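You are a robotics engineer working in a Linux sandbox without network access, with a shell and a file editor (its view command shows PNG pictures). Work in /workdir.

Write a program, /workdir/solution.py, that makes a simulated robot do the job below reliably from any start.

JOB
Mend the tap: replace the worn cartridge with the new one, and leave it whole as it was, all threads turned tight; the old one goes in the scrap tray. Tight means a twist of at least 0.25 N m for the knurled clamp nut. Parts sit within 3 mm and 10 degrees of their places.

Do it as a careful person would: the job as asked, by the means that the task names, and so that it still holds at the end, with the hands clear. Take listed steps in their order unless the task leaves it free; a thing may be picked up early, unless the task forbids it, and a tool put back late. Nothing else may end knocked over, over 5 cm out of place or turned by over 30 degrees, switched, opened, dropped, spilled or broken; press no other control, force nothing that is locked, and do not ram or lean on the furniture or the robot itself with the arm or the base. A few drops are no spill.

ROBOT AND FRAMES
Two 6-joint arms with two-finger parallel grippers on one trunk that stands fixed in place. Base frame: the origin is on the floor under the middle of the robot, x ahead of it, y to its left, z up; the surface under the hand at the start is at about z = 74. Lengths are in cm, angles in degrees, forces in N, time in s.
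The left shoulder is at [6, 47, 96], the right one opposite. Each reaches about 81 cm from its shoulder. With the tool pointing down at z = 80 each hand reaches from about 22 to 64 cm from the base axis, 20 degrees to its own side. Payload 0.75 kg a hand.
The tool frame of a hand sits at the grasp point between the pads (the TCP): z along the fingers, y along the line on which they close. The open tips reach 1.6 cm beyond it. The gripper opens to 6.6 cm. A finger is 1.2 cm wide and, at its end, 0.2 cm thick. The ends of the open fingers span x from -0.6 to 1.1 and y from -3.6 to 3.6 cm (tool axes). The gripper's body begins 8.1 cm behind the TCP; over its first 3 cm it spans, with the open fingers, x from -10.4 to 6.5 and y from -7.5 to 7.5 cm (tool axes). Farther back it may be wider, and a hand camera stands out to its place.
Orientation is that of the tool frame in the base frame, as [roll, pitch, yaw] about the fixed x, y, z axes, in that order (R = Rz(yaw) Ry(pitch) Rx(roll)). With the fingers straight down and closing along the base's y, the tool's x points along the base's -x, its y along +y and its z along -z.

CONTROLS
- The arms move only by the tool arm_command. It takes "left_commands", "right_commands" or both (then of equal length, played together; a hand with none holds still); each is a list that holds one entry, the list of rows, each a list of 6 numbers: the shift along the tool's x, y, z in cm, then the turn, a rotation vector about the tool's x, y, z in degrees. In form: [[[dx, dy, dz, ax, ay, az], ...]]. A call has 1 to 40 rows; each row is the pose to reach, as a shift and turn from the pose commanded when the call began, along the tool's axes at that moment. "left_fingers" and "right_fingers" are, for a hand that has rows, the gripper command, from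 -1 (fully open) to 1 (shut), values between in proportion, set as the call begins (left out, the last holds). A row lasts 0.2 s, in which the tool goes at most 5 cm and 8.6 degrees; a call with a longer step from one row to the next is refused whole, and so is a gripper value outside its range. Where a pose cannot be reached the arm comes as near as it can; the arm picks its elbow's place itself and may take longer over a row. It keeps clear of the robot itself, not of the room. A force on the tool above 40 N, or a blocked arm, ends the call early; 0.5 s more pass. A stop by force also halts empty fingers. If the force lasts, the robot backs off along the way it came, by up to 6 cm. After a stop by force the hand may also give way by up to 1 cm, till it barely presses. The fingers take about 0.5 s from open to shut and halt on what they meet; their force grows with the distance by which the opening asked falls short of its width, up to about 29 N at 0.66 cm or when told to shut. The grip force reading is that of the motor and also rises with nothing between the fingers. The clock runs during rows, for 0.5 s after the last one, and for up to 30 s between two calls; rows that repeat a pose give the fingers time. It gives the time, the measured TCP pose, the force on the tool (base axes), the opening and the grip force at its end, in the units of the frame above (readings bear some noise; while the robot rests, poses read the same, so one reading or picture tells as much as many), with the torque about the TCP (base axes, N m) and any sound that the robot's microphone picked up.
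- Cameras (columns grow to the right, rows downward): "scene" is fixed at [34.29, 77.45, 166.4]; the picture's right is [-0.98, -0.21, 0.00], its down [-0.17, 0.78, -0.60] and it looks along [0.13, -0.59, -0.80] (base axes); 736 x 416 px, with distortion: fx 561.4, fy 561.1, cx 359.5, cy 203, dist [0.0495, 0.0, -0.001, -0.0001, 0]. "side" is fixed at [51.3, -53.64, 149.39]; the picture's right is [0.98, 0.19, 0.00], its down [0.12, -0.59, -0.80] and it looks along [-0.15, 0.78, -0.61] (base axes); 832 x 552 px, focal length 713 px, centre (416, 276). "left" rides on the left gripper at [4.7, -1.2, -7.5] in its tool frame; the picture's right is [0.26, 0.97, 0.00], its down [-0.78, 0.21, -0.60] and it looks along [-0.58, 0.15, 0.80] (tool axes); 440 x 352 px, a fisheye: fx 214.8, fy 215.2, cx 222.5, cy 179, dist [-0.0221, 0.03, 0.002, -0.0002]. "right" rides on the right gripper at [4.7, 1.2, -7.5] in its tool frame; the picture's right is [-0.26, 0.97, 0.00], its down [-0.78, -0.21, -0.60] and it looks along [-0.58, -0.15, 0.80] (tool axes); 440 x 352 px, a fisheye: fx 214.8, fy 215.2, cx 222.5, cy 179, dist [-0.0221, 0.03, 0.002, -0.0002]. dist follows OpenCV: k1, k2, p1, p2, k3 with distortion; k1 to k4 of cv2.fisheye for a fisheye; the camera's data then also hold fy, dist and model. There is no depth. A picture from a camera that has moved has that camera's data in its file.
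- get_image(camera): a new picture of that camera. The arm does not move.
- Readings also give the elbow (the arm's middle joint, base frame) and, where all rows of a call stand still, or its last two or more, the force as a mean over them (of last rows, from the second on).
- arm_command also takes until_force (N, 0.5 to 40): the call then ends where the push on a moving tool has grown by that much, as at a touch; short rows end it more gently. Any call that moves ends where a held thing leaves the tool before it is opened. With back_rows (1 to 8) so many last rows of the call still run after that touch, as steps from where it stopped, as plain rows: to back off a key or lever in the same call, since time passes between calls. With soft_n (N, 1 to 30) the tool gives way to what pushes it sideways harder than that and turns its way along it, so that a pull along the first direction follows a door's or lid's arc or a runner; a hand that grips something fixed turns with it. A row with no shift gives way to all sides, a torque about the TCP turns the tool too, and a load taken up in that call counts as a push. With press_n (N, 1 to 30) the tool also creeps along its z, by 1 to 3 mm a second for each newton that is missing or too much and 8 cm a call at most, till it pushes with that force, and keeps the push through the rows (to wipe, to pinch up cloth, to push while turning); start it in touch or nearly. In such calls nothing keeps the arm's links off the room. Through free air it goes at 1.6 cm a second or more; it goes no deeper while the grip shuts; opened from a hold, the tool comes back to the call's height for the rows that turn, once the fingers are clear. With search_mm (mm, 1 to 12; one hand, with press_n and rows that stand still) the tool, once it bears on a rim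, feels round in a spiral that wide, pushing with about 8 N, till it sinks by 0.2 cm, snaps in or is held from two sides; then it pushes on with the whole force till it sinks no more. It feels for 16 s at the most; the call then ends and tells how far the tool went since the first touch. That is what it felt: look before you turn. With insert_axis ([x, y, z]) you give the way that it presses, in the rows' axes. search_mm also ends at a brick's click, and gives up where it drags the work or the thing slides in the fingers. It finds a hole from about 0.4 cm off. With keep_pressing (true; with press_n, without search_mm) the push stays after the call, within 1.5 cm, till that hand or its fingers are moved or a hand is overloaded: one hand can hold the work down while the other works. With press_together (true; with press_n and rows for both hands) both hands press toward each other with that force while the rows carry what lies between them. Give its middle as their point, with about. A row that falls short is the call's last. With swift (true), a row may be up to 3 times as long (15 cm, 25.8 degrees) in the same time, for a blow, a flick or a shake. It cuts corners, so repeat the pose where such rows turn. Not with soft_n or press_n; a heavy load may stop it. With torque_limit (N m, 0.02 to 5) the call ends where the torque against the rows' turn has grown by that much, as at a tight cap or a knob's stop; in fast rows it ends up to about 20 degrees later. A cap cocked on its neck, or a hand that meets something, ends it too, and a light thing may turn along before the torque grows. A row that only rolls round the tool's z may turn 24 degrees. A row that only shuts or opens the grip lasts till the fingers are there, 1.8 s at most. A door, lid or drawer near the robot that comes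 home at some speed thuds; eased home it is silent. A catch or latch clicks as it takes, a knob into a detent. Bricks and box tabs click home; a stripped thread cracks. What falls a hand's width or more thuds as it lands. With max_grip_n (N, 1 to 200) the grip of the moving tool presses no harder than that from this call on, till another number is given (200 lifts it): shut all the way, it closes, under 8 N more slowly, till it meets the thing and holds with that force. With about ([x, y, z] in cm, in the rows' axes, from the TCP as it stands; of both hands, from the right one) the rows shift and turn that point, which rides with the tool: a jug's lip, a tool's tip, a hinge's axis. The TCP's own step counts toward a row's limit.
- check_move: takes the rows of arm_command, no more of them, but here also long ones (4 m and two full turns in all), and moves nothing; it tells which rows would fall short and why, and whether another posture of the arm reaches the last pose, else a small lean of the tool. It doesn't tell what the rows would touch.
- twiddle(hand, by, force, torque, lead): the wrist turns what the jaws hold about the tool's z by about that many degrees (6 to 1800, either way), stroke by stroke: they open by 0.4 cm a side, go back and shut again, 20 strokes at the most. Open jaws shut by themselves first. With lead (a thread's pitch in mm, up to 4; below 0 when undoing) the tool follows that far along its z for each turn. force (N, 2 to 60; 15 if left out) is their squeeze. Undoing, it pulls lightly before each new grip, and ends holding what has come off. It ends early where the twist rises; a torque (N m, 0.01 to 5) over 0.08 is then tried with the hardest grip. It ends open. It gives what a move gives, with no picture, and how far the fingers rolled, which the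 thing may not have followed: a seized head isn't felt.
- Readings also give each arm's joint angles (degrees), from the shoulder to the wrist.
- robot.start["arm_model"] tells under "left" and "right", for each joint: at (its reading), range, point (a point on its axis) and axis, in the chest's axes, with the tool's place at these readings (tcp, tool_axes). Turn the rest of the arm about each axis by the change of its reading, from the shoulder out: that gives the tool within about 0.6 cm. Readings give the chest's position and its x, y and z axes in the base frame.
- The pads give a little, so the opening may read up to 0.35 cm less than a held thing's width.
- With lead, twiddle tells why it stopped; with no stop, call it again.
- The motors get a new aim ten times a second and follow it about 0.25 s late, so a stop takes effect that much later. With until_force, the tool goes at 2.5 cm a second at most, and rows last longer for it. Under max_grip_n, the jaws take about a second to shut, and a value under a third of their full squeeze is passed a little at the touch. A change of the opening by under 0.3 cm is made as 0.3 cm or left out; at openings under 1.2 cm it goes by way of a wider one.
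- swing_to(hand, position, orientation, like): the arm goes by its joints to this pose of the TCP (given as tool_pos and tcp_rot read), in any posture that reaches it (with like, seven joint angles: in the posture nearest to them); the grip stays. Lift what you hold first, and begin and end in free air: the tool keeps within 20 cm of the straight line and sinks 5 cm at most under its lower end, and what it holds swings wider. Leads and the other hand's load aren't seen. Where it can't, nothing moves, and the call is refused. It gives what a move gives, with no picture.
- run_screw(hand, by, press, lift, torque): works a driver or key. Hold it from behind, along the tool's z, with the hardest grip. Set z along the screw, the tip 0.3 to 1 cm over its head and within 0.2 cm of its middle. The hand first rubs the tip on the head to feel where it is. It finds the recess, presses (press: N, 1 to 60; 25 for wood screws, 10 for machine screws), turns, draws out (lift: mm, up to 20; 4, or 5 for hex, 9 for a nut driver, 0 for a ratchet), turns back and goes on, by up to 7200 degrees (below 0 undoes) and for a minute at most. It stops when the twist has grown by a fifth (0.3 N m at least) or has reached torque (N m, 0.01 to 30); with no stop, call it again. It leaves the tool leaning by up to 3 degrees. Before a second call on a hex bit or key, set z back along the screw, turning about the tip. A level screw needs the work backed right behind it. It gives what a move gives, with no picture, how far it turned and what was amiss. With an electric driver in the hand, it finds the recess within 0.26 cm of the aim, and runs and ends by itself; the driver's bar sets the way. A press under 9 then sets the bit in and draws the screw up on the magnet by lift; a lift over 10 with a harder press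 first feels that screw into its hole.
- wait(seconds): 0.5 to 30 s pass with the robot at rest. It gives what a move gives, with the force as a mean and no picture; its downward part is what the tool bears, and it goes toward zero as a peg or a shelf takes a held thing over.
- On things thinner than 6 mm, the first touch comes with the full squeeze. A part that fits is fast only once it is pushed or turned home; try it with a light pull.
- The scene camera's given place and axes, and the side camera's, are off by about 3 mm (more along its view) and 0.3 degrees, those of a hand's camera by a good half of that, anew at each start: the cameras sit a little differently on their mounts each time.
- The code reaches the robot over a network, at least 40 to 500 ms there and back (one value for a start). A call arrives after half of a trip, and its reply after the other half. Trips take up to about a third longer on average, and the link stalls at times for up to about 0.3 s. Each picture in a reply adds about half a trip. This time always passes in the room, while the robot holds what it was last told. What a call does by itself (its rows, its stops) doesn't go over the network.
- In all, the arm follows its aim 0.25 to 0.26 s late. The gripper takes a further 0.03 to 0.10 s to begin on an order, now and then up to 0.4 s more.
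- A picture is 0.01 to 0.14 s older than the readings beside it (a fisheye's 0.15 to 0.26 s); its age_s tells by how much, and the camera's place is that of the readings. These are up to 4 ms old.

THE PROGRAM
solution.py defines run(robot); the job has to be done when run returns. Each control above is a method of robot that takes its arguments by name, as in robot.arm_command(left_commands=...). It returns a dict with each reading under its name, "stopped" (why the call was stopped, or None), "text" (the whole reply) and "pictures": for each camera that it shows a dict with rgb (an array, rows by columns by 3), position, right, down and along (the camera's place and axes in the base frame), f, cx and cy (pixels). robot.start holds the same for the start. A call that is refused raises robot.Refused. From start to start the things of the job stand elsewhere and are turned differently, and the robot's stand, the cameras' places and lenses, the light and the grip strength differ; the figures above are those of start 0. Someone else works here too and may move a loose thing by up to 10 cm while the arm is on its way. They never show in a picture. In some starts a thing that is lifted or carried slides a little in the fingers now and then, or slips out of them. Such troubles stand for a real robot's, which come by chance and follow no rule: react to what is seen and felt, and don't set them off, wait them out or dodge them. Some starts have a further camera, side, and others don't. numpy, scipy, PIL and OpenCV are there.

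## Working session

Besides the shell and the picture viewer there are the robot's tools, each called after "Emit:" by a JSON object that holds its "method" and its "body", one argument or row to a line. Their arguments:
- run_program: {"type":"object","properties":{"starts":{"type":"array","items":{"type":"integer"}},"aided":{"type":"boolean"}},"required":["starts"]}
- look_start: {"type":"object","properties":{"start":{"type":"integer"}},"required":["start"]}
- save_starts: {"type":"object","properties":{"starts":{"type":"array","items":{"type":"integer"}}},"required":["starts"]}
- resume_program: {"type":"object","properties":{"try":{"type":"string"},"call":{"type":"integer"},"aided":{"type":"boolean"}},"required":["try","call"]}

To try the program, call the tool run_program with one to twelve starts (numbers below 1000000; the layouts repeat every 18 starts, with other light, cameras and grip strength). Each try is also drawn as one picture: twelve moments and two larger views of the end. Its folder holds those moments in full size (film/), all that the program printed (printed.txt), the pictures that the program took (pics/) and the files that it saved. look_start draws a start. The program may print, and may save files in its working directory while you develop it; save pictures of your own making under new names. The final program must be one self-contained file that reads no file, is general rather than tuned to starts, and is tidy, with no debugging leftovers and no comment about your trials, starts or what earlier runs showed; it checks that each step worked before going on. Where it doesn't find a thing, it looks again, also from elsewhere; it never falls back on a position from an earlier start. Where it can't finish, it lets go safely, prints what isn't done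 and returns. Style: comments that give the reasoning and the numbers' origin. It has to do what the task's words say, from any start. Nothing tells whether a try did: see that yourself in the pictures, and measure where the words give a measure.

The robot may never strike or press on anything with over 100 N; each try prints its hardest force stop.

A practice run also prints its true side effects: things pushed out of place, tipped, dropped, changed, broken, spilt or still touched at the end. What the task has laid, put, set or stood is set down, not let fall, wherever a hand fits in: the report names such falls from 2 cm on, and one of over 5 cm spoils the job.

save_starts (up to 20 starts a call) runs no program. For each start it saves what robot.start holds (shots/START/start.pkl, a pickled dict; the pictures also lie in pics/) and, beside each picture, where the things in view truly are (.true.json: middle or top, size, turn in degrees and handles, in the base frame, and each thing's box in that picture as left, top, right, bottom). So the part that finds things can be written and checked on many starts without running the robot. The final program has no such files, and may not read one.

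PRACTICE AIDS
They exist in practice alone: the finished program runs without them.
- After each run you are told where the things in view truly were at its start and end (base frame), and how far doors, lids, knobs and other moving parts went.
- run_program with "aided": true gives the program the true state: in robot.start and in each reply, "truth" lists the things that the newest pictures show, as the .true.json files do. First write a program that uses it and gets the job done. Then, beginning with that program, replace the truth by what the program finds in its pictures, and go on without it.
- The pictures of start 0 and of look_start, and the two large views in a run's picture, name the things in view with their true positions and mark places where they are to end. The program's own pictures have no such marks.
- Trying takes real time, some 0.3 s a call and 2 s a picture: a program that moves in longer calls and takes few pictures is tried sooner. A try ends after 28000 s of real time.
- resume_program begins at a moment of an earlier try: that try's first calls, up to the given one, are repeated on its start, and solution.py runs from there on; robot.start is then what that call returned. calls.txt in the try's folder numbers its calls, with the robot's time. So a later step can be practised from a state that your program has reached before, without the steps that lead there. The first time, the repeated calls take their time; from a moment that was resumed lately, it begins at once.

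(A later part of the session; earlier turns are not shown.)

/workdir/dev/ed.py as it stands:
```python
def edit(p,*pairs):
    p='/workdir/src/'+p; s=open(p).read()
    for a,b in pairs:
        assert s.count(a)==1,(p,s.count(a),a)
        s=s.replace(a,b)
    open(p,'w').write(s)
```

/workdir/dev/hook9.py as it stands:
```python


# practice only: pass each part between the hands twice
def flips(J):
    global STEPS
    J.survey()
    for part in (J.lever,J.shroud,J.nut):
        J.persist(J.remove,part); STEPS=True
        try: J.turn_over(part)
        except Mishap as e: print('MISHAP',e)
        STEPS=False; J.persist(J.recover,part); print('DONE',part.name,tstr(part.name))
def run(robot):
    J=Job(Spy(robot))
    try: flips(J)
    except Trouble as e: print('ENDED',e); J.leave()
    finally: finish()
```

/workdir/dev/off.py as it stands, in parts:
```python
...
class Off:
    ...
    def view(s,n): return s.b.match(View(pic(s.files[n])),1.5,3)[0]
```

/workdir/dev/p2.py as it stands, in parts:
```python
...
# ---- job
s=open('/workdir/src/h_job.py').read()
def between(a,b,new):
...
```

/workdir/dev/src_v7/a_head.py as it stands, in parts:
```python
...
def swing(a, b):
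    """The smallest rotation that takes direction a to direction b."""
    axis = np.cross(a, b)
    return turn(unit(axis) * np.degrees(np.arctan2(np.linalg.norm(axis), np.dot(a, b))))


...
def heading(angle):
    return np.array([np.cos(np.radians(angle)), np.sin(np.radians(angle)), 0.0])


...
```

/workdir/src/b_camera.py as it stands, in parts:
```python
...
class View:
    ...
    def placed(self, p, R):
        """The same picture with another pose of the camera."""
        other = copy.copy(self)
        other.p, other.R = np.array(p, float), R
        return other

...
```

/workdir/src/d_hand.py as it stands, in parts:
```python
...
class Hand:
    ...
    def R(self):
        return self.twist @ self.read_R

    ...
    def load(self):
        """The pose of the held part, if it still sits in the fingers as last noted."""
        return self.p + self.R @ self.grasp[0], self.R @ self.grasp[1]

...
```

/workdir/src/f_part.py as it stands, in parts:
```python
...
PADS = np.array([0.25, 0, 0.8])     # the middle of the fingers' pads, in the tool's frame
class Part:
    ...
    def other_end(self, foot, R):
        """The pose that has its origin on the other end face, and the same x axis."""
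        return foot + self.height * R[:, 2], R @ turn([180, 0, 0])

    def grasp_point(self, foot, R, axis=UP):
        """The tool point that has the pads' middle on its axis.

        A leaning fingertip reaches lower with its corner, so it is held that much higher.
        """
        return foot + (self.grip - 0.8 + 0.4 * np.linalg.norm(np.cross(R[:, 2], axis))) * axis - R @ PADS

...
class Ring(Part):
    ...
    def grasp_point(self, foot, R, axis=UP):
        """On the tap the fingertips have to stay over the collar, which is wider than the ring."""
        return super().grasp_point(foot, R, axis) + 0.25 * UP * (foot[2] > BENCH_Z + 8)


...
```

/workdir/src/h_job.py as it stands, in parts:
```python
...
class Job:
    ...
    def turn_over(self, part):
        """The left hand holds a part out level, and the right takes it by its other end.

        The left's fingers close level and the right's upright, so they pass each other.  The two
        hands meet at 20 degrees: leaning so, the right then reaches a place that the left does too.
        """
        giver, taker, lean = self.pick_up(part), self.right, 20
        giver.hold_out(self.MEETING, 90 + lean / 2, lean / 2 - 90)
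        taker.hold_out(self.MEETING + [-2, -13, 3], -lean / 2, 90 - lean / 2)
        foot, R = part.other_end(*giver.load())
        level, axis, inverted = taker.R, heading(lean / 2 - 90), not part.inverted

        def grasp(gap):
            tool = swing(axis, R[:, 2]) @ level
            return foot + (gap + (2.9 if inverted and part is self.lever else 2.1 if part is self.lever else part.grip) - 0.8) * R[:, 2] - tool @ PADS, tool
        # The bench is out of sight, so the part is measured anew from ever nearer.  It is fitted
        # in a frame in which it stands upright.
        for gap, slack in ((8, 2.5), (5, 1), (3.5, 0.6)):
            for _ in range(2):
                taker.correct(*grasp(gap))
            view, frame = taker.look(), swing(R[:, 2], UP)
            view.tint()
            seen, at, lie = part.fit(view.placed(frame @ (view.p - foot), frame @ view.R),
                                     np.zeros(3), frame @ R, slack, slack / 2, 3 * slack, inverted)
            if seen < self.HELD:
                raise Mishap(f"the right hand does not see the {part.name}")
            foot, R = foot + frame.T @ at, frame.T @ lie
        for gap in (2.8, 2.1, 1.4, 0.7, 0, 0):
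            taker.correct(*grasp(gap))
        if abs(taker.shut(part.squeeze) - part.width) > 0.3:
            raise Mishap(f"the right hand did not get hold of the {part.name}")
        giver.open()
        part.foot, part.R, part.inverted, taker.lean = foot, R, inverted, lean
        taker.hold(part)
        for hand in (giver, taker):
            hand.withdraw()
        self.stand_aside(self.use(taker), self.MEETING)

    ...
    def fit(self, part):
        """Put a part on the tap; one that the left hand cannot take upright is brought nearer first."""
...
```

```bash
cd /workdir && cat dev/ed.py && cat > dev/p3.py <<'EOF'
from ed import edit
edit('h_job.py',
('''        foot, R = part.other_end(*giver.load())
        level, axis, inverted = taker.R, heading(lean / 2 - 90), not part.inverted

        def grasp(gap):
            tool = swing(axis, R[:, 2]) @ level
            return foot + (gap + (2.9 if inverted and part is self.lever else 2.1 if part is self.lever else part.grip) - 0.8) * R[:, 2] - tool @ PADS, tool
''','''        turned, level = copy.copy(part), taker.R
        turned.inverted, (foot, R) = not part.inverted, part.other_end(*giver.load())

        def grasp(gap):
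            tool = swing(heading(lean / 2 - 90), R[:, 2]) @ level
            return turned.grasp_point(foot, tool, R[:, 2]) + gap * R[:, 2], tool
'''),
('''            seen, at, lie = part.fit(view.placed(frame @ (view.p - foot), frame @ view.R),
                                     np.zeros(3), frame @ R, slack, slack / 2, 3 * slack, inverted)
''','''            seen, at, lie = turned.fit(view.placed(frame @ (view.p - foot), frame @ view.R),
                                       np.zeros(3), frame @ R, slack, slack / 2, 3 * slack)
'''),
('''        part.foot, part.R, part.inverted, taker.lean = foot, R, inverted, lean
''','''        part.foot, part.R, part.inverted, taker.lean = foot, R, turned.inverted, lean
'''))
EOF
cd dev && python3 p3.py && ./mk.sh hook.py hook2.py hook9.py && cat ../src/b_camera.py ../src/c_bench.py
```

```text
def edit(p,*pairs):
    p='/workdir/src/'+p; s=open(p).read()
    for a,b in pairs:
        assert s.count(a)==1,(p,s.count(a),a)
        s=s.replace(a,b)
    open(p,'w').write(s)
2150 ../solution.py
# ---------------------------------------------------------------------------------------------
# Pictures
# ---------------------------------------------------------------------------------------------

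def blur(image, sigma):
    return cv2.GaussianBlur(image, (0, 0), sigma)


def disc(radius):
    return cv2.getStructuringElement(cv2.MORPH_ELLIPSE, (2 * int(radius) + 1,) * 2)


class View:
    """One picture, with the lens and the pose (p, R) of its camera."""

    def __init__(self, picture):
        self.rgb = np.asarray(picture["rgb"])
        self.height, self.width = self.rgb.shape[:2]
        self.p = np.array(picture["position"], float)
        u, _, vt = np.linalg.svd(np.array([picture[k] for k in ("right", "down", "along")]).T)
        self.R = u @ vt
        self.focal = np.array([picture["f"], picture.get("fy", picture["f"])], float)
        self.centre = np.array([picture["cx"], picture["cy"]], float)
        self.fisheye = picture.get("model") == "fisheye"
        self.k = np.array(picture.get("dist", np.zeros(5)), float)
        self._tint = self._slopes = None

    def placed(self, p, R):
        """The same picture with another pose of the camera."""
        other = copy.copy(self)
        other.p, other.R = np.array(p, float), R
        return other

    def moved(self, step):
        """The same picture with the camera shifted and turned by six numbers."""
        return self.placed(self.p + step[:3], turn(step[3:]) @ self.R)

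    def offset(self, other):
        """The shift and turn that take another view's camera to this one's."""
        return np.r_[self.p - other.p, turn_of(self.R @ other.R.T)]

    def _bend(self, theta):
        t, k = theta ** 2, self.k
        return 1 + t * (k[0] + t * (k[1] + t * (k[2] + t * k[3])))

    def _distort(self, a, b):
        k, r2 = self.k, a * a + b * b
        gain = 1 + r2 * (k[0] + r2 * (k[1] + r2 * k[4]))
        return (a * gain + 2 * k[2] * a * b + k[3] * (r2 + 2 * a * a),
                b * gain + k[2] * (r2 + 2 * b * b) + 2 * k[3] * a * b)

    def project(self, points):
        q = (np.asarray(points, float) - self.p) @ self.R
        x, y, z = q[..., 0], q[..., 1], q[..., 2]
        if self.fisheye:
            r = np.hypot(x, y) + 1e-9
            theta = np.arctan2(r, z)
            gain = theta * self._bend(theta) / r
            a, b = x * gain, y * gain
        else:
            z = np.maximum(z, 1e-3)
            a, b = self._distort(x / z, y / z)
        return np.stack([a, b], -1) * self.focal + self.centre

    def rays(self, pixels):
        q = (np.asarray(pixels, float) - self.centre) / self.focal
        a, b = q[..., 0], q[..., 1]
        if self.fisheye:
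            r = theta = np.hypot(a, b) + 1e-9
            for _ in range(6):
                theta = r / self._bend(theta)
            rays = np.stack([np.sin(theta) * a / r, np.sin(theta) * b / r, np.cos(theta)], -1)
        else:
            x, y = a, b
            for _ in range(6):
                da, db = self._distort(x, y)
                x, y = x + a - da, y + b - db
            rays = unit(np.stack([x, y, np.ones_like(x)], -1))
        return rays @ self.R.T

    def hit(self, pixels, z):
        """Where the rays of these pixels meet the level z (far away, if they don't)."""
        d = self.rays(pixels)
        return self.p + d * ((z - self.p[2]) / np.minimum(d[..., 2:], -1e-3))

    def pixels(self):
        return np.stack(np.meshgrid(np.arange(self.width), np.arange(self.height)), -1)

    def shows(self, pixels, margin=3):
        """Whether pixels lie in the picture; a fisheye's corners are dark from 1.09 f on."""
        u, v = pixels[..., 0], pixels[..., 1]
        inside = (u > margin) & (u < self.width - margin) & (v > margin) & (v < self.height - margin)
        if self.fisheye:
            inside &= np.linalg.norm((pixels - self.centre) / self.focal, axis=-1) < 1.06
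        return inside

    def sample(self, image, points, how=cv2.INTER_LINEAR):
        """The values of an image of this view at a 2-D array of points."""
        uv = self.project(points).astype(np.float32)
        return cv2.remap(image, uv[..., 0], uv[..., 1], how)

    def tint(self):
        """Redness log(r/g), yellowness log(g/b) and lightness log(g), less those of the bench.

        Measured against the bench, they don't depend on the camera's gain or colour cast.
        """
        if self._tint is None:
            log = np.log(blur(self.rgb.astype(np.float32), 0.7) + 4)
            tint = np.dstack([log[..., 0] - log[..., 1], log[..., 1] - log[..., 2], log[..., 1]])
            spot = self.hit(self.pixels(), BENCH_Z)
            near = (np.abs(spot[..., 0] - 43) < 25) & (np.abs(spot[..., 1] - 15) < 50)
            warm = tint[near & (tint > [0.03, 0.1, np.log(50)]).all(2)]
            if len(warm) < 500:
                warm = tint.reshape(-1, 3)
            # The bench has the commonest of the warm colours.
            counts, reds, yellows = np.histogram2d(warm[:, 0], warm[:, 1], 50)
            i, j = np.unravel_index(blur(counts, 1.5).argmax(), counts.shape)
            wood = warm[np.hypot(warm[:, 0] - reds[i], (warm[:, 1] - yellows[j]) / 2) < 0.08]
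            self._tint = tint - np.median(wood if len(wood) else warm, 0)
        return self._tint

    def edges_along(self, points, tangents):
        """How well (-1 to 1) the picture's edges run along contours, given as rows of points."""
        if self._slopes is None:
            # The structure tensor; from 3 % a pixel on, all edges count about alike.
            dv, du = np.gradient(blur(np.log(self.rgb.astype(np.float32) + 20), 1.2), axis=(0, 1))
            tensor = np.dstack([(du * du).sum(2), (du * dv).sum(2), (dv * dv).sum(2)])
            tensor = blur(tensor / (tensor[..., :1] + tensor[..., 2:] + 0.03 ** 2), 1.0)
            self._slopes = tensor * self.shows(self.pixels())[..., None]
        u, v = np.moveaxis(unit(self.project(points + 0.01 * tangents) - self.project(points)), 2, 0)
        uu, uv, vv = np.moveaxis(self.sample(self._slopes, points), 2, 0)
        return ((uu - vv) * (v * v - u * u) - 4 * uv * u * v).mean(1)


def level_grid(centre, z, half, step):
    """A square of points at the level z; rows run along x, columns along y."""
    s = np.arange(-round(half / step), round(half / step) + 1) * step
    x, y = np.meshgrid(centre[0] + s, centre[1] + s, indexing="ij")
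    return np.dstack([x, y, np.full_like(x, z)])


def find_edges(view, image, points, tangents, reach, signed=False):
    """Look across the picture of a contour, `reach` pixels to either side, for the best edge.

    Gives the edges' pixels, the contour's normals and the edges' steepness.  With `signed`,
    only edges count that get lighter toward the contour's left.
    """
    uv = view.project(points)
    along = unit(view.project(points + 1e-3 * tangents) - uv)
    normal = np.c_[along[:, 1], -along[:, 0]]
    s = np.arange(-reach - 2, reach + 2.01, 0.25)
    line = uv[:, None] + s[None, :, None] * normal[:, None]
    slopes = np.array([gaussian_filter1d(map_coordinates(
        channel, [line[..., 1], line[..., 0]], order=1, mode="nearest"), 3, axis=1, order=1) * 4
        for channel in np.moveaxis(np.atleast_3d(image), 2, 0)])
    steep = slopes.mean(0) if signed else np.sqrt((slopes ** 2).mean(0))
    # Only true peaks count, and of two like ones the nearer.
    peak = (steep >= np.roll(steep, 1, 1)) & (steep > np.roll(steep, -1, 1)) & (np.abs(s) <= reach)
    best = (steep * peak * (1 - 0.5 * (s / reach) ** 2)).argmax(1)
    rows = np.arange(len(uv))
    return uv + s[best, None] * normal, normal, (steep * peak)[rows, best] * view.shows(uv)


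# ---------------------------------------------------------------------------------------------
# The bench as a map
# ---------------------------------------------------------------------------------------------

def band_pass(image, mask, fine, coarse):
    """Keep the detail between two scales (pixels), from the masked pixels alone."""
    def mean(sigma):
        return blur(image * mask, sigma) / (blur(mask, sigma) + 1e-4)
    return (mean(fine) - mean(coarse)) * mask


class Bench:
    """The grain of the bench from above, and the matching of pictures to it."""

    STEP = 0.125                # cm a cell: about a hand camera's pixel from working height

    def __init__(self):
        x, y = np.meshgrid(np.arange(16, 92, self.STEP), np.arange(-44, 76, self.STEP), indexing="ij")
        self.points = np.dstack([x, y, np.full_like(x, BENCH_Z)])
        self.views = []
        self.hidden = []        # balls, as (middle, radius)
        self.rebuild()

    def wood(self, view):
        """The picture's log lightness, and the mask of what has the bench's colour."""
        red, yellow, light = np.moveaxis(view.tint(), 2, 0)
        rays = view.rays(view.pixels())
        usable = (light > -0.9) & (rays[..., 2] < -0.3) & view.shows(view.pixels(), 1)
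        plain = usable & (np.abs(red) < 0.1) & (np.abs(yellow) < 0.2)
        # Knots are redder, as the tap's block is, but under 4.5 cm across.
        brown = usable & ~plain & (red > 0) & (red < 0.4) & (np.abs(yellow) < 0.25)
        count, labels, stats, middles = cv2.connectedComponentsWithStats((~plain).astype(np.uint8))
        size = stats[:, 2:4].max(1) * np.linalg.norm(view.hit(middles, BENCH_Z) - view.p, axis=1)
        share = np.bincount(labels.ravel(), brown.ravel(), count) / np.maximum(stats[:, 4], 1)
        mask = plain | ((size / view.focal[0] < 4.5) & (share > 0.95))[labels]
        for middle, radius in self.hidden:
            way = middle - view.p
            mask &= rays @ unit(way) < np.sqrt(max(0, 1 - radius ** 2 / (way @ way)))
        return (np.log(view.rgb.astype(np.float32).mean(2) + 4),
                cv2.erode(mask.astype(np.uint8), disc(2)).astype(np.float32))

    @staticmethod
    def flatten(view, image, mask, points):
        return (view.sample(image, points, cv2.INTER_CUBIC),
                (view.sample(mask, points) > 0.99).astype(np.float32))

    def rebuild(self):
        views, self.views = self.views, []
        self.total = np.zeros(self.points.shape[:2], np.float32)
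        self.weight = np.zeros_like(self.total)
        for view in views:
            self.add(view)

    def add(self, view):
        """Blend a picture of known pose into the map; finer pixels count for more."""
        image, mask = self.flatten(view, *self.wood(view), self.points)
        distance = np.linalg.norm(self.points - view.p, axis=2)
        cells_a_pixel = distance ** 2 / (view.p[2] - BENCH_Z) / view.focal[0] / self.STEP
        weight = (mask / (1 + cells_a_pixel ** 2)).astype(np.float32)
        self.total += weight * band_pass(image, mask, 0.3, 2.0 / self.STEP)
        self.weight += weight
        self.views.append(view)

    def hide_tap(self, place, radius):
        """Leave the tap out of the pictures, for its chrome mirrors the wood."""
        self.hidden = [(at_height(place, z), radius) for z in np.arange(LEVER_TOP - 0.5, BENCH_Z + 3, -4)]

    def rescale(self, factor, about):
        """Stretch the map's frame about a point of the bench."""
        self.views = [v.placed(about + factor * (v.p - about), v.R) for v in self.views]
        self.rebuild()

    def is_bare(self, place, radius):
        """Whether the pictures showed nothing but wood round this place."""
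        near = np.linalg.norm(self.points[::3, ::3, :2] - place[:2], axis=2) < radius
        return near.any() and (self.weight[::3, ::3][near] > 0).mean() > 0.97

    def shows_taken(self, view, place, rows):
        """Whether a picture's top rows show something other than wood on much of 6 by 6 cm."""
        square = level_grid(place, BENCH_Z, 3, 0.25)
        pixels, wood = view.project(square), self.flatten(view, *self.wood(view), square)[1]
        return np.mean(view.shows(pixels, 5) & (pixels[..., 1] < rows) & (wood == 0)) > 0.4

    def _layer(self, view, skip):
        """The part of the map that a camera may see, with every skip-th cell."""
        reach = 1.5 * (view.p[2] - BENCH_Z) + 4
        middle = view.hit(view.centre, BENCH_Z) * 0.5 + view.p * 0.5
        if not view.fisheye:
            middle, reach = self.points.mean((0, 1)), 100
        low, high = [np.maximum(0, (middle[:2] + d - self.points[0, 0, :2]) / self.STEP).astype(int)
                     for d in (-reach, reach)]
        part = np.s_[low[0]:high[0]:skip, low[1]:high[1]:skip]
        grain = self.total / (self.weight + 1e-9)
        return (self.points[part], blur(grain, 0.4 * skip)[part],
                (self.weight[part] > 0).astype(np.float32))

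    @staticmethod
    def _compare(points, first, second, scales, eyes):
        """Compare two flattened pictures, each with its mask.

        Gives their correlation, their weighted misfits, and how these fall with the shift and turn
        of each camera at `eyes` (of the first picture; of the second they rise).
        """
        cell, mask = points[1, 0, 0] - points[0, 0, 0], first[1] * second[1]
        ok = cv2.erode(mask, disc(1)) > 0
        if ok.sum() * cell ** 2 < 60:       # less than 60 cm2 of common wood says nothing
            return 0.0, np.zeros(0), np.zeros((len(eyes), 0, 6))
        a, b = [band_pass(g, mask, scales[0] / cell, scales[1] / cell) for g in (first[0], second[0])]
        a, b = a / a[ok].std(), b / b[ok].std()
        dx, dy = [g[ok] for g in np.gradient((a + b) / 2, cell)]
        a, b = a[ok], b[ok]
        # Misfits are alike over about 1 cm2, which makes one sample; steep rays count most.
        spread = 1.48 * np.median(np.abs(a - b)) + 0.05
        weight, slopes = cell / spread / np.hypot(1, (a - b) / (1.5 * spread)), []
        for ray in (points[ok] - eye for eye in eyes):
            pull = np.c_[dx, dy, -(dx * ray[:, 0] + dy * ray[:, 1]) / ray[:, 2]]
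            slopes.append(np.c_[pull, np.radians(np.cross(ray, pull))])
            weight = weight * -unit(ray)[:, 2]
        return unit(weight * a) @ unit(weight * b), weight * (a - b), weight[:, None] * np.array(slopes)

    def _refine(self, view, picture, layer, scales, rounds, prior):
        """Gauss-Newton on the camera's pose; gives the view and the grains' correlation."""
        points, *grain = layer
        cell = points[1, 0, 0] - points[0, 0, 0]
        image = blur(picture[0], 0.4 * cell / self.STEP)
        start, stiffness = prior
        score = 0.0
        for _ in range(rounds):
            seen = self.flatten(view, image, picture[1], points)
            score, misfit, (slopes,) = self._compare(points, seen, grain, scales, [view.p])
            step = 1.2 * np.linalg.solve(slopes.T @ slopes + np.diag(stiffness),
                                         slopes.T @ misfit - stiffness * view.offset(start))
            view = view.moved(step)
            if np.abs(step).max() < 0.08 * cell:
                break
        return view, score

    def adjust(self):
        """Move all cameras of the map at once, till each two of their pictures agree.

        A fixed camera that looks aslant and is half a degree off stretches the map by some per
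        cent.  Pictures from several sides agree only on the true plane, so this undoes it.
        """
        points, given, count = self.points[::2, ::2], self.views, len(self.views)
        pictures = [(blur(image, 0.8), mask) for image, mask in map(self.wood, given)]
        stiffness = np.repeat([1 / (2.0 if view.fisheye else 0.4) ** 2 for view in given], 6)
        for scales in [(0.5, 2.5)] * 2 + [(0.25, 1.2)] * 6:
            seen = [self.flatten(view, *picture, points) for view, picture in zip(self.views, pictures)]
            normal = np.diag(stiffness)
            pull = -stiffness * np.concatenate([v.offset(g) for v, g in zip(self.views, given)])
            for i, j in itertools.combinations(range(count), 2):
                _, misfit, slopes = self._compare(points, seen[i], seen[j], scales,
                                                  [self.views[i].p, self.views[j].p])
                slopes, unknowns = np.c_[slopes[0], -slopes[1]], np.r_[6 * i:6 * i + 6, 6 * j:6 * j + 6]
                normal[np.ix_(unknowns, unknowns)] += slopes.T @ slopes
                pull[unknowns] += slopes.T @ misfit
            steps = 1.2 * np.linalg.solve(normal, pull).reshape(count, 6)
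            self.views = [view.moved(step) for view, step in zip(self.views, steps)]
        self.rebuild()

    def _guesses(self, view, picture, layer, spread):
        """The best few poses among tilts of up to `spread` degrees, each at its best shift."""
        points, grain, known = layer
        cell, slack = points[1, 0, 0] - points[0, 0, 0], 5
        target = np.pad(band_pass(grain, known, 0.6, 2.5 / cell), slack)
        image, found = blur(picture[0], 1.6), []
        tilts = np.arange(-spread, spread + 0.1, 2.0)
        for tilt in [(a, b, c) for a in tilts for b in tilts for c in (-3, 0, 3)]:
            guess = view.placed(view.p, turn(tilt) @ view.R)
            seen, mask = self.flatten(guess, image, picture[1], points)
            seen = np.clip(band_pass(seen, mask * known, 0.6, 2.5 / cell), -0.06, 0.06)
            match = cv2.matchTemplate(target, seen, cv2.TM_CCORR) / (np.linalg.norm(seen) + 1e-6)
            i, j = np.unravel_index(match.argmax(), match.shape)
            found.append((match.max(), guess.placed(view.p + cell * np.array([i - slack, j - slack, 0]),
                                                    guess.R)))
        return [guess for _, guess in sorted(found, key=lambda f: -f[0])[:5]]

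    def match(self, view, cm, degrees):
        """The view with its true pose, given one that is good to about so many cm and degrees.

        Also gives the correlation of the picture with the map: about 0.9 where they fit.
        """
        picture = self.wood(view)
        prior = view, 1 / np.repeat([cm, degrees], 3) ** 2.0
        coarse = self._layer(view, 4)
        guesses = self._guesses(view, picture, coarse, 2 * round(degrees)) if degrees >= 2 else [view]
        view, score = max((self._refine(g, picture, coarse, (0.5, 2.5), 8, prior) for g in guesses),
                          key=lambda found: found[1])
        for skip, scales in ((2, (0.25, 1.2)), (1, (0.15, 0.8)))[:2 if view.fisheye else 1]:
            view, score = self._refine(view, picture, self._layer(view, skip), scales, 7, prior)
        return view, score
```

Emit:
{"method": "run_program", "body": {
  "starts": [3],
  "aided": true
}}

```text
start 3: the program ran to its end; ended at 808 s after 363 calls; force stops 0; side effects: none; picture: runs/043_start3/film.png
truly, at the start (base frame, cm): new cartridge middle [60.7, 5.8, 77.6], turned 14.0 degrees; chrome shroud middle [49.0, 20.0, 87.0], turned -90.0 degrees; tap lever middle [52.6, 20.0, 90.2], turned -90.0 degrees; mixer scrap top [41.4, -5.4, 74.4], turned -24.0 degrees; scrap tray middle [41.4, -5.4, 75.2], turned -24.0 degrees
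truly, at the end (base frame, cm): new cartridge middle [60.7, 5.8, 77.6], turned 14.0 degrees; pressure ring middle [48.9, 20.0, 87.1], turned -92.0 degrees; knurled clamp nut middle [35.7, 7.5, 75.3], turned -118.0 degrees; chrome shroud middle [29.7, -0.4, 75.9], turned 143.0 degrees; tap lever middle [45.4, 37.0, 75.3], turned -91.0 degrees; worn cartridge middle [48.8, 20.0, 87.0], turned -90.0 degrees; mixer scrap top [41.4, -5.4, 74.4], turned -24.0 degrees; scrap tray middle [41.4, -5.4, 75.2], turned -24.0 degrees; leaflet middle [77.4, 26.4, 87.3], turned -86.0 degrees
MISHAP the right hand does not see the lever
DONE lever T [45.4, 37.0] y-91 t0 z74.0
DONE shroud T [29.7, -0.4] y143 t0 z74.0
DONE clamp nut T [35.7, 7.5] y-118 t0 z74.0
```

```bash
cd /workdir && cut -c1-190 runs/043_start3/trace.txt | head -250
```

```text
> survey n 0 t 0 wall 0
    tray [41.66 -4.28 74.  ] T [41.4, -5.4] y-24 t0 z74.0
> take_off lever n 20 t 50 wall 46
    fit 6 lever q 0.84 [49.22 20.61 88.82] d [ 0.02 -0.01 -0.08] tilt 0.3 yaw 0.1 T [52.6, 20.0] y-90 t0 z88.9
    grip left 0 calls 6 w 4.06 j6 35 held [0.24 0.   2.08] F [-3.9  2.4  0.8]
    press 30 up  4s d [-0.15  0.06  3.73] F [ 1.9 -1.7 -3.5] | anchored d [-0.1   0.04 -0.08] F [ 4.2 -2.7 -0.2] foot [48.85 20.76 92.56] w 4.06
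> stand_aside lever n 31 t 74 wall 67
    fit 7 lever q 0.82 [44.87 38.16 93.34] d [ 0.11  0.03 -0.06] tilt 0.8 yaw -0.4 T [48.2, 37.5] y-90 t1 z93.2
    fit 7 lever q 0.90 [44.81 38.18 93.38] d [ 0.04  0.05 -0.02] tilt 2.3 yaw -0.4 T [48.2, 37.5] y-90 t1 z93.2
> set_down lever n 33 t 78 wall 72
    press 3   5s d [-0.07  0.   -2.07] F [ 0.3 -0.2  2. ] | anchored d [ 0.    0.   -0.01] F [ 3.4 -0.6  1.1] foot [42.05 38.12 74.11] w 4.06
    fit 8 lever q 0.77 [41.96 37.65 73.98] d [-0.09 -0.46 -0.02] tilt 0.2 yaw -1.7 T [45.3, 37.0] y-92 t0 z74.0
> turn_over lever n 39 t 90 wall 85
> pick_up lever n 39 t 90 wall 85
    fit 9 lever q 0.80 [41.96 37.68 73.98] d [-0.01  0.02 -0.02] tilt 0.1 yaw -2.0 T [45.3, 37.0] y-92 t0 z74.0
      err [ 0.15 -0.    0.47] z 80.62 lead [ 0.14 -0.08  0.06] F [ 0.1 -0.7  2.7] rot [-0.13 -0.82 -0.11]
      err [-0.03 -0.   -0.16] z 78.95 lead [ 0.17 -0.08  0.22] F [1.4 0.3 1.7] rot [ 0.08 -0.43  0.01]
      err [-0.34 -0.08 -0.21] z 77.78 lead [0.51 0.   0.43] F [-2.1 -0.1  2. ] rot [ 0.02  0.67 -0.03]
      err [ 0.02 -0.    0.12] z 77.10 lead [0.49 0.   0.31] F [-2.1  0.3  2.1] rot [-0.01 -0.04  0.23]
      err [-0.02  0.09  0.04] z 76.34 lead [ 0.51 -0.08  0.27] F [-2.7  0.9  2.7] rot [ 0.1   0.19 -0.36]
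      err [-0.01  0.06 -0.07] z 75.99 lead [ 0.52 -0.14  0.34] F [-2.5 -0.2  1.6] rot [ 0.1   0.18 -0.26]
    fit 10 lever q 0.81 [42.02 37.71 73.99] d [0.06 0.04 0.01] tilt 0.3 yaw -1.8 T [45.3, 37.0] y-92 t0 z74.0
    grip left 0 calls 8 w 4.06 j6 16 held [0.28 0.01 1.93] F [-2.1  0.8  4. ]
      err [-0.02 -0.21 -0.52] z 98.53 lead [ 0.09 -0.01  0.93] F [-3.3 -1.   1.4] rot [-0.44  0.55 -0.08]
      err [-0.02 -0.02 -0.4 ] z 98.65 lead [0.11 0.01 1.33] F [-1.7 -2.  -1.3] rot [-0.37  0.34 -0.08]
    fit 11 lever-INV q 0.00 [-2.26 -0.84  0.68] d [-2.26 -0.84  0.68] tilt 2.0 yaw -78.2 T [32.5, -2.3] y9 t93 z89.3
MISHAP the right hand does not see the lever
> recover lever n 59 t 132 wall 128
> stand_aside lever n 64 t 152 wall 148
    fit 12 lever q 0.82 [44.59 38.41 94.02] d [ 0.1  -0.02  0.01] tilt 0.4 yaw 2.1 T [47.9, 38.0] y-87 t1 z94.0
    fit 12 lever q 0.83 [44.57 38.45 94.01] d [0.08 0.01 0.  ] tilt 1.5 yaw 2.1 T [47.9, 38.0] y-87 t1 z94.0
> set_down lever n 67 t 159 wall 158
    press 3   5s d [-0.02 -0.01 -2.02] F [1.7 0.  1.1] | anchored d [-0.09  0.01 -0.04] F [ 3.3  0.2 -1. ] foot [41.99 38.11 74.27] w 4.06
    press 3   5s d [ 0.17 -0.04 -0.15] F [-2.  -0.1  5.1] | anchored d [0. 0. 0.] F [ 3.6 -1.   1.3] foot [42.17 38.06 74.12] w 4.06
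    fit 13 lever q 0.80 [42.08 37.61 73.98] d [-0.1  -0.45 -0.02] tilt 0.1 yaw -0.5 T [45.4, 37.0] y-91 t0 z74.0
> retrieve lever n 75 t 177 wall 176
> seek lever n 75 t 177 wall 176
    fit 14 lever q 0.80 [42.11 37.58 74.01] d [ 0.03 -0.03  0.01] tilt 0.1 yaw -0.9 T [45.4, 37.0] y-91 t0 z74.0
    fit 14 lever-INV q 0.00 [42.08 37.33 74.  ] d [-0.   -0.28  0.  ] tilt 0.0 yaw 2.0 T [45.4, 37.0] y-91 t0 z74.0
DONE lever T [45.4, 37.0] y-91 t0 z74.0
> take_off shroud n 77 t 180 wall 178
    fit 15 shroud q 0.77 [49.18 20.73 85.09] d [-0.02  0.11 -0.01] tilt 0.5 yaw 0.0 T [49.0, 20.0] y-90 t0 z85.1
    grip left 0 calls 7 w 5.48 j6 93 held [0.28 0.01 2.29] F [ 3.2 -1.6  3.5]
    press 30 up  4s d [-0.28  0.14  4.15] F [ 1.1 -0.7 -3.6] | anchored d [-0.19  0.07 -0.29] F [ 4.5 -3.2 -0.2] foot [48.62 20.96 88.96] w 5.48
> stand_aside shroud n 90 t 202 wall 198
    fit 16 shroud q 0.71 [36.99 43.9  93.33] d [0.07 0.02 0.03] tilt 3.0 yaw -65.4 T [36.8, 43.3] y-155 t3 z93.1
    fit 16 shroud q 0.78 [36.74 43.88 93.54] d [-0.17 -0.    0.23] tilt 4.1 yaw -65.4 T [36.8, 43.3] y-155 t3 z93.1
> set_down shroud n 93 t 208 wall 206
    press 3   5s d [-0.03 -0.03 -1.57] F [0.7 0.3 1.7] | anchored d [-0.14 -0.02 -0.03] F [-1.4 -1.  -0.8] foot [34.   44.06 74.45] w 5.48
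    press 3   5s d [ 0.06  0.04 -0.23] F [-0.9  1.   7.6] | anchored d [0. 0. 0.] F [-1.8 -1.1  3.3] foot [34.06 44.1  74.22] w 5.48
    fit 17 shroud q 0.78 [34.03 43.46 74.06] d [-0.03 -0.64  0.06] tilt 0.3 yaw -64.5 T [33.7, 42.9] y-156 t0 z74.0
> turn_over shroud n 101 t 226 wall 224
> pick_up shroud n 101 t 226 wall 224
    fit 18 shroud q 0.81 [34.03 43.44 74.07] d [-0.01 -0.03  0.07] tilt 0.2 yaw -64.5 T [33.7, 42.9] y-156 t0 z74.0
      err [-0.01  0.06 -0.01] z 80.67 lead [ 0.43 -0.14  0.2 ] F [-0.7  0.6  1.7] rot [ 0.16  0.24 -0.22]
      err [ 0.4  -0.04  0.13] z 79.43 lead [ 0.03 -0.11  0.07] F [1.  0.6 2.1] rot [ 0.25 -0.59 -0.06]
      err [-0.06 -0.15  0.12] z 78.60 lead [ 0.09  0.04 -0.05] F [ 0.7 -0.7  2.3] rot [-0.08 -0.04 -0.03]
      err [-0.01 -0.05 -0.04] z 77.76 lead [ 0.1   0.09 -0.01] F [ 0.4 -0.6  2.2] rot [-0.08 -0.04 -0.13]
      err [ 0.01  0.05 -0.03] z 76.93 lead [0.09 0.03 0.02] F [ 2.1 -0.2  2. ] rot [-0.08 -0.03 -0.23]
      err [-0.1   0.06 -0.  ] z 76.55 lead [ 0.19 -0.03  0.02] F [0.3 0.  2.5] rot [-0.03  0.35  0.09]
    fit 19 shroud q 0.79 [34.   43.44 74.11] d [-0.03  0.    0.03] tilt 0.5 yaw -64.5 T [33.7, 42.9] y-156 t0 z74.0
    grip left 0 calls 8 w 5.48 j6 4 held [0.16 0.03 2.45] F [1.  0.3 6.4]
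      err [-0.11 -0.42 -0.32] z 98.66 lead [0.16 0.19 0.73] F [-2.6 -2.9  2.3] rot [-0.01  0.59 -0.37]
      err [-0.03  0.09  0.02] z 99.00 lead [0.2  0.1  0.71] F [-3.1 -1.8  0.9] rot [-0.01 -0.01  0.04]
    fit 20 shroud-INV q 0.82 [-2.3  -0.81  0.54] d [-2.3  -0.81  0.54] tilt 1.2 yaw -24.1 T [32.6, -2.0] y12 t92 z94.8
      err [ 0.21  0.21 -0.12] z 98.50 lead [-0.01 -0.11  0.83] F [ 1.6  0.8 -0.9] rot [ 0.11 -0.22 -0.26]
      err [-0.04  0.18 -0.39] z 98.23 lead [ 0.04 -0.29  1.22] F [ 2.6  2.3 -3.6] rot [-0.5   0.3   0.53]
    fit 21 shroud-INV q 0.77 [-0.01 -0.08  0.11] d [-0.01 -0.08  0.11] tilt 1.3 yaw -23.1 T [32.6, -2.0] y12 t92 z94.8
      err [-0.03 -0.33 -0.51] z 98.14 lead [0.06 0.04 1.72] F [ 0.1 -0.3 -3.4] rot [-0.47  0.48 -0.35]
      err [ 0.06 -0.01 -0.04] z 98.61 lead [-0.    0.04  1.76] F [-1.1  0.3 -2.7] rot [-0.09 -0.2  -0.13]
    fit 22 shroud-INV q 0.80 [-0.05 -0.   -0.01] d [-0.05 -0.   -0.01] tilt 0.1 yaw -23.6 T [32.6, -2.0] y12 t92 z94.8
      err [-0.06 -0.01  0.33] z 98.98 lead [0.05 0.06 1.42] F [-1.5 -0.6 -1.3] rot [ 0.29 -0.16  0.22]
      err [-0.01 -0.09  0.42] z 99.04 lead [0.07 0.15 1.  ] F [-2.8 -2.8 -0.1] rot [ 0.37 -0.28  0.12]
      err [0.08 0.01 0.03] z 98.63 lead [-0.01  0.14  0.98] F [-2.3 -3.   1.1] rot [-0.13 -0.2  -0.09]
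      err [-0.11 -0.    0.14] z 98.72 lead [0.1  0.15 0.83] F [-2.8 -3.   0.7] rot [-0.01 -0.11  0.01]
      err [ 0.06  0.06 -0.01] z 98.55 lead [0.04 0.09 0.84] F [-2.6 -3.   0.7] rot [0.13 0.07 0.01]
      err [0.08 0.07 0.  ] z 98.56 lead [-0.04  0.03  0.84] F [-1.3 -1.2  0.4] rot [0.14 0.16 0.01]
> stand_aside shroud n 141 t 307 wall 311
    fit 23 shroud-INV q 0.00 [32.63  2.15 94.06] d [ 0.13  0.09 -0.08] tilt 2.4 yaw 25.9 T [32.6, 1.7] y120 t177 z93.9
    fit 23 shroud-INV q 0.00 [32.83  2.45 93.88] d [ 0.32  0.39 -0.26] tilt 2.5 yaw 26.0 T [32.6, 1.7] y120 t177 z93.9
> set_down shroud n 143 t 311 wall 317
    press 3   5s d [ 0.08  0.12 -2.33] F [-0.5 -0.2  4.7] | anchored d [-0.01 -0.01  0.01] F [ 2.9  3.5 -0.3] foot [30.1   0.47 74.21] w 5.45
    fit 24 shroud-INV q 0.72 [30.11  0.74 74.01] d [0.01 0.27 0.01] tilt 0.3 yaw 30.3 T [30.0, 0.2] y127 t180 z74.0
> recover shroud n 149 t 324 wall 332
> retrieve shroud n 150 t 326 wall 333
> seek shroud n 150 t 326 wall 333
    fit 25 shroud q 0.44 [30.19  0.76 74.02] d [0.08 0.02 0.02] tilt 0.1 yaw -0.0 T [30.0, 0.2] y127 t180 z74.0
    fit 25 shroud-INV q 0.80 [30.12  0.93 74.02] d [0.01 0.19 0.02] tilt 0.8 yaw 0.0 T [30.0, 0.2] y127 t180 z74.0
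    lying 25 shroud q 0.60 [30.49 -5.69 76.82] head 10 T [30.0, 0.2] y127 t180 z74.0
> turn_over shroud n 155 t 346 wall 348
> pick_up shroud n 155 t 346 wall 348
    fit 26 shroud-INV q 0.73 [30.12  0.93 74.03] d [ 0.   -0.    0.03] tilt 0.6 yaw 0.0 T [30.0, 0.2] y127 t180 z74.0
    fit 27 shroud-INV q 0.65 [30.08  0.64 74.05] d [-0.04 -0.29  0.02] tilt 0.1 yaw 0.0 T [30.0, 0.2] y127 t180 z74.0
    grip left 0 calls 8 w 5.48 j6 3 held [0.42 0.01 2.25] F [-4.1  6.9  4.3]
    fit 28 shroud q 0.86 [-2.19 -1.15  0.75] d [-2.19 -1.15  0.75] tilt 2.0 yaw -143.4 T [32.6, -1.7] y18 t88 z95.3
      look 29 right score 0.76 [-0.87  1.3  -0.48] [-0.31  1.22  2.47]
    fit 29 shroud q 0.87 [-0.07 -0.07 -0.11] d [-0.07 -0.07 -0.11] tilt 0.7 yaw -144.7 T [32.6, -1.7] y18 t88 z95.3
      look 30 right score 0.77 [-0.88  1.26 -0.5 ] [-0.52  1.05  2.29]
    fit 30 shroud q 0.85 [ 0.03 -0.07 -0.  ] d [ 0.03 -0.07 -0.  ] tilt 0.1 yaw -144.3 T [32.6, -1.7] y18 t88 z95.3
> stand_aside shroud n 195 t 424 wall 427
    fit 31 shroud q 0.79 [32.53  1.89 94.08] d [ 0.07  0.02 -0.07] tilt 2.4 yaw -94.3 T [32.3, 1.3] y138 t2 z93.9
    fit 31 shroud q 0.80 [32.54  1.9  94.08] d [ 0.09  0.03 -0.08] tilt 2.4 yaw -94.2 T [32.3, 1.3] y138 t2 z93.9
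> set_down shroud n 197 t 428 wall 433
    press 3   5s d [ 0.02  0.01 -2.51] F [-1.9 -1.9  6.5] | anchored d [-0.02 -0.04  0.  ] F [ 0.5  0.8 -0.1] foot [30.02  0.22 74.15] w 5.48
    fit 32 shroud q 0.81 [29.92  0.28 74.08] d [-0.1   0.06  0.08] tilt 0.5 yaw -89.9 T [29.7, -0.4] y143 t0 z74.0
> seek shroud n 203 t 441 wall 446
    fit 33 shroud q 0.80 [29.94  0.27 74.07] d [ 0.02 -0.01  0.07] tilt 0.4 yaw 0.0 T [29.7, -0.4] y143 t0 z74.0
    fit 33 shroud-INV q 0.50 [29.88  0.35 73.96] d [-0.04  0.07 -0.04] tilt 0.1 yaw -0.0 T [29.7, -0.4] y143 t0 z74.0
    lying 33 shroud q 0.60 [29.74 -6.29 76.62] head 7 T [29.7, -0.4] y143 t0 z74.0
DONE shroud T [29.7, -0.4] y143 t0 z74.0
> take_off clamp nut n 208 t 461 wall 461
    fit 34 clamp nu q 0.80 [49.17 20.66 85.53] d [-0.01 -0.04  0.03] tilt 0.1 yaw -0.0 T [49.0, 20.0] y-90 t0 z85.5
    roll 320.0 -> 319.3 Mz -0.06 p [49.21 20.78 87.72] F [-1.1  0.1  5.3] w 4.92
    roll 320.0 -> 319.2 Mz -0.09 p [49.13 20.83 87.68] F [-3.6  1.8  2.9] w 4.85
    roll 320.0 -> 319.2 Mz -0.07 p [49.16 20.83 87.77] F [-0.9  0.3  3. ] w 4.85
    roll 320.0 -> 318.8 Mz -0.05 p [49.18 20.78 87.78] F [ 0.8 -1.2  2.7] w 4.85
    roll 320.0 -> 319.5 Mz -0.04 p [49.16 20.87 87.81] F [ 5.7 -2.4  1.7] w 4.88
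    press 8 up  3s d [-0.27  0.08  0.93] F [ 1.9 -0.7 -3.8] | anchored d [-0.06  0.03 -0.1 ] F [ 5.1 -3.9 -0.4] foot [48.81 20.8  86.93] w 4.88
    press 30 up  4s d [-0.1   0.03  4.89] F [ 0.4 -0.5 -3.8] | anchored d [-0.12  0.05 -0.21] F [ 4.7 -2.1 -0.7] foot [48.55 20.9  91.61] w 4.88
> stand_aside clamp nut n 242 t 541 wall 538
    fit 36 clamp nu q 0.93 [36.78 43.69 93.71] d [-0.02 -0.08  0.09] tilt 3.0 yaw -131.5 T [36.6, 43.0] y-70 t3 z93.4
    fit 36 clamp nu q 0.94 [36.77 43.69 93.72] d [-0.04 -0.08  0.1 ] tilt 3.1 yaw -131.5 T [36.6, 43.0] y-70 t3 z93.4
> set_down clamp nut n 246 t 550 wall 549
    press 3   5s d [-0.05 -0.02 -1.51] F [-0.2  0.6  1.9] | anchored d [-0.06  0.    0.02] F [-0.2  0.2 -1.1] foot [33.92 43.93 74.61] w 4.88
    press 3   5s d [ 0.19 -0.04 -0.32] F [ 0.2 -1.   3.8] | anchored d [-0.11  0.01  0.01] F [-1.1  0.2 -1.4] foot [34.01 43.9  74.3 ] w 4.88
    press 3   5s d [0.05 0.01 0.01] F [0.  0.4 4.2] | anchored d [0. 0. 0.] F [ 0.2 -0.8  3.1] foot [34.07 43.9  74.31] w 4.88
    fit 37 clamp nu q 0.91 [34.02 43.03 74.02] d [-0.04 -0.87  0.02] tilt 0.1 yaw -130.8 T [33.7, 42.6] y-71 t0 z74.0
> turn_over clamp nut n 256 t 572 wall 573
> pick_up clamp nut n 256 t 572 wall 573
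    fit 38 clamp nu q 0.85 [34.02 43.07 74.03] d [-0.    0.04  0.03] tilt 0.1 yaw -130.8 T [33.7, 42.6] y-71 t0 z74.0
      err [0.14 0.06 0.03] z 80.31 lead [ 0.38 -0.19  0.27] F [-2.   0.4  0. ] rot [-0.03 -0.36  0.25]
      err [ 0.1  -0.04  0.13] z 79.08 lead [ 0.28 -0.16  0.14] F [-0.1  0.5  1.9] rot [ 0.03  0.05 -0.03]
      err [ 0.23 -0.07  0.03] z 78.16 lead [ 0.05 -0.09  0.11] F [0.7 0.1 2.4] rot [-0.   -0.14 -0.24]
      err [ 0.07 -0.07 -0.01] z 77.35 lead [-0.03 -0.02  0.12] F [ 0.6 -0.5  2.4] rot [-0.   -0.13 -0.34]
      err [-0.06 -0.02  0.04] z 76.59 lead [ 0.03 -0.01  0.08] F [0.7 0.  3.3] rot [ 0.04  0.15 -0.03]
      err [-0.13  0.01 -0.07] z 76.14 lead [ 0.16 -0.02  0.14] F [-1.1 -0.1  2. ] rot [0.07 0.34 0.08]
    fit 39 clamp nu q 0.90 [34.03 43.18 74.09] d [0.01 0.11 0.06] tilt 0.2 yaw -130.8 T [33.7, 42.6] y-71 t0 z74.0
    grip left 0 calls 8 w 4.88 j6 4 held [0.14 0.03 2.07] F [-0.4 -0.3  1.7]
      err [-0.12 -0.33 -0.41] z 98.38 lead [0.21 0.25 0.67] F [-3.  -2.5  2.5] rot [-0.2   0.53  0.1 ]
      err [-0.02 -0.   -0.36] z 98.43 lead [0.24 0.26 1.03] F [-2.4 -1.4  0.6] rot [-0.5   0.49 -0.2 ]
    fit 40 clamp nu-INV q 0.73 [-2.01 -0.7  -0.14] d [-2.01 -0.7  -0.14] tilt 1.7 yaw 41.5 T [32.4, -2.3] y8 t92 z95.2
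      err [ 0.23  0.22 -0.16] z 98.44 lead [0.01 0.04 1.19] F [ 2.7  2.5 -4.3] rot [ 0.2  -0.28  0.15]
      err [0.05 0.07 0.05] z 98.65 lead [-0.04 -0.03  1.14] F [ 3.4  2.3 -3.4] rot [ 0.05 -0.04  0.14]
    fit 41 clamp nu-INV q 0.64 [ 0.08 -0.1   0.11] d [ 0.08 -0.1   0.11] tilt 0.7 yaw 41.0 T [32.4, -2.3] y8 t92 z95.2
      err [-0.35 -0.37 -0.04] z 98.49 lead [0.31 0.33 1.18] F [-1.3 -1.6 -1.2] rot [-0.47  0.12 -0.05]
      err [ 0.05 -0.02  0.45] z 98.98 lead [0.25 0.35 0.73] F [-3.3 -2.6  1.9] rot [ 0.21 -0.53 -0.23]
      look 42 right score 0.77 [-0.88  1.43 -0.52] [-0.59  1.11  2.29]
    fit 42 clamp nu-INV q 0.66 [ 0.   -0.05  0.01] d [ 0.   -0.05  0.01] tilt 0.1 yaw 41.4 T [32.4, -2.3] y8 t92 z95.2
      err [ 0.09  0.06 -0.01] z 98.45 lead [0.16 0.29 0.73] F [-3.3 -2.   1.5] rot [ 0.36 -0.03  0.03]
      err [-0.09 -0.   -0.04] z 98.39 lead [0.25 0.29 0.77] F [-2.3 -2.5  0.6] rot [-0.23  0.08  0.12]
      err [ 0.16 -0.07  0.02] z 98.42 lead [0.09 0.37 0.76] F [-2.8 -2.4  1.4] rot [-0.04  0.04 -0.07]
      err [-0.1   0.02  0.06] z 98.43 lead [0.19 0.35 0.7 ] F [-1.8 -3.4  1. ] rot [ 0.26 -0.02  0.03]
      err [ 0.02  0.06 -0.05] z 98.30 lead [0.17 0.29 0.75] F [-1.  -2.3  0.9] rot [-0.25 -0.02  0.02]
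      err [ 0.02  0.08 -0.04] z 98.31 lead [0.15 0.2  0.79] F [-1.9 -2.9  0.5] rot [-0.15 -0.04  0.03]
> stand_aside clamp nut n 296 t 653 wall 666
    fit 43 clamp nu-INV q 0.81 [37.26  7.72 94.83] d [0.06 0.01 0.12] tilt 2.5 yaw 89.3 T [36.9, 6.9] y32 t178 z94.9
    fit 43 clamp nu-INV q 0.82 [37.25  7.72 94.84] d [0.05 0.01 0.13] tilt 2.4 yaw 89.3 T [36.9, 6.9] y32 t178 z94.9
> set_down clamp nut n 298 t 657 wall 674
    press 3   5s d [ 0.03  0.08 -2.93] F [-1.5 -2.6  5.8] | anchored d [-0.01 -0.02  0.01] F [ 1.2  3.5 -1.4] foot [36.08  8.16 73.85] w 4.88
    fit 44 clamp nu-INV q 0.81 [35.83  7.98 73.94] d [-0.25 -0.18 -0.06] tilt 0.2 yaw 93.5 T [35.6, 7.3] y38 t180 z74.0
> recover clamp nut n 304 t 671 wall 693
> retrieve clamp nut n 305 t 673 wall 694
> seek clamp nut n 305 t 673 wall 694
    fit 45 clamp nu q 0.68 [35.89  7.86 74.06] d [ 0.06 -0.11  0.06] tilt 0.2 yaw 0.0 T [35.6, 7.3] y38 t180 z74.0
    fit 45 clamp nu-INV q 0.91 [35.87  7.87 74.04] d [ 0.04 -0.11  0.04] tilt 0.2 yaw 0.0 T [35.6, 7.3] y38 t180 z74.0
    lying 45 clamp nu q 0.56 [34.76  8.45 76.45] head -27 T [35.6, 7.3] y38 t180 z74.0
> turn_over clamp nut n 310 t 692 wall 708
> pick_up clamp nut n 310 t 692 wall 708
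    fit 46 clamp nu-INV q 0.81 [35.87  7.82 74.04] d [ 0.   -0.05  0.04] tilt 0.0 yaw -0.0 T [35.6, 7.3] y38 t180 z74.0
    fit 47 clamp nu-INV q 0.61 [35.9   7.65 74.  ] d [ 0.03 -0.17 -0.04] tilt 0.2 yaw -0.0 T [35.6, 7.3] y38 t180 z74.0
    grip left 0 calls 8 w 4.85 j6 4 held [0.52 0.01 2.09] F [ 1.7 -1.2  8.8]
    fit 48 clamp nu q 0.86 [-2.12 -1.07  0.24] d [-2.12 -1.07  0.24] tilt 2.1 yaw -132.8 T [32.5, -2.1] y-172 t87 z96.2
    fit 49 clamp nu q 0.95 [-0.04 -0.02  0.01] d [-0.04 -0.02  0.01] tilt 0.2 yaw -133.9 T [32.6, -2.0] y-172 t87 z96.2
    fit 50 clamp nu q 0.92 [ 0.03 -0.02 -0.  ] d [ 0.03 -0.02 -0.  ] tilt 0.1 yaw -133.9 T [32.6, -2.0] y-172 t87 z96.1
> stand_aside clamp nut n 350 t 770 wall 785
    fit 51 clamp nu q 0.93 [37.28  7.58 94.64] d [ 0.05  0.06 -0.07] tilt 2.9 yaw -85.3 T [37.1, 6.9] y-124 t3 z94.4
    fit 51 clamp nu q 0.94 [37.31  7.6  94.63] d [ 0.08  0.08 -0.08] tilt 3.2 yaw -85.3 T [37.1, 6.9] y-124 t3 z94.4
> set_down clamp nut n 352 t 774 wall 792
    press 3   5s d [ 0.05  0.09 -2.61] F [-1.8 -3.2  4.9] | anchored d [0.01 0.   0.01] F [2.3 4.4 0.7] foot [36.06  8.22 74.14] w 4.85
    fit 52 clamp nu q 0.92 [36.03  8.25 74.03] d [-0.03  0.03  0.03] tilt 0.2 yaw -81.0 T [35.7, 7.5] y-118 t0 z74.0
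> seek clamp nut n 358 t 788 wall 806
    fit 53 clamp nu q 0.99 [36.02  8.09 74.03] d [-0.01 -0.16  0.03] tilt 0.1 yaw 0.0 T [35.7, 7.5] y-118 t0 z74.0
    fit 53 clamp nu-INV q 0.47 [36.01  8.09 74.02] d [-0.02 -0.16  0.02] tilt 0.1 yaw 0.0 T [35.7, 7.5] y-118 t0 z74.0
    lying 53 clamp nu q 0.00 [33.95  1.61 76.48] head -163 T [35.7, 7.5] y-118 t0 z74.0
DONE clamp nut T [35.7, 7.5] y-118 t0 z74.0
wall 820 {'swing_to': (16, 17), 'arm_command': (292, 720), 'get_image': (55, 41)}
```

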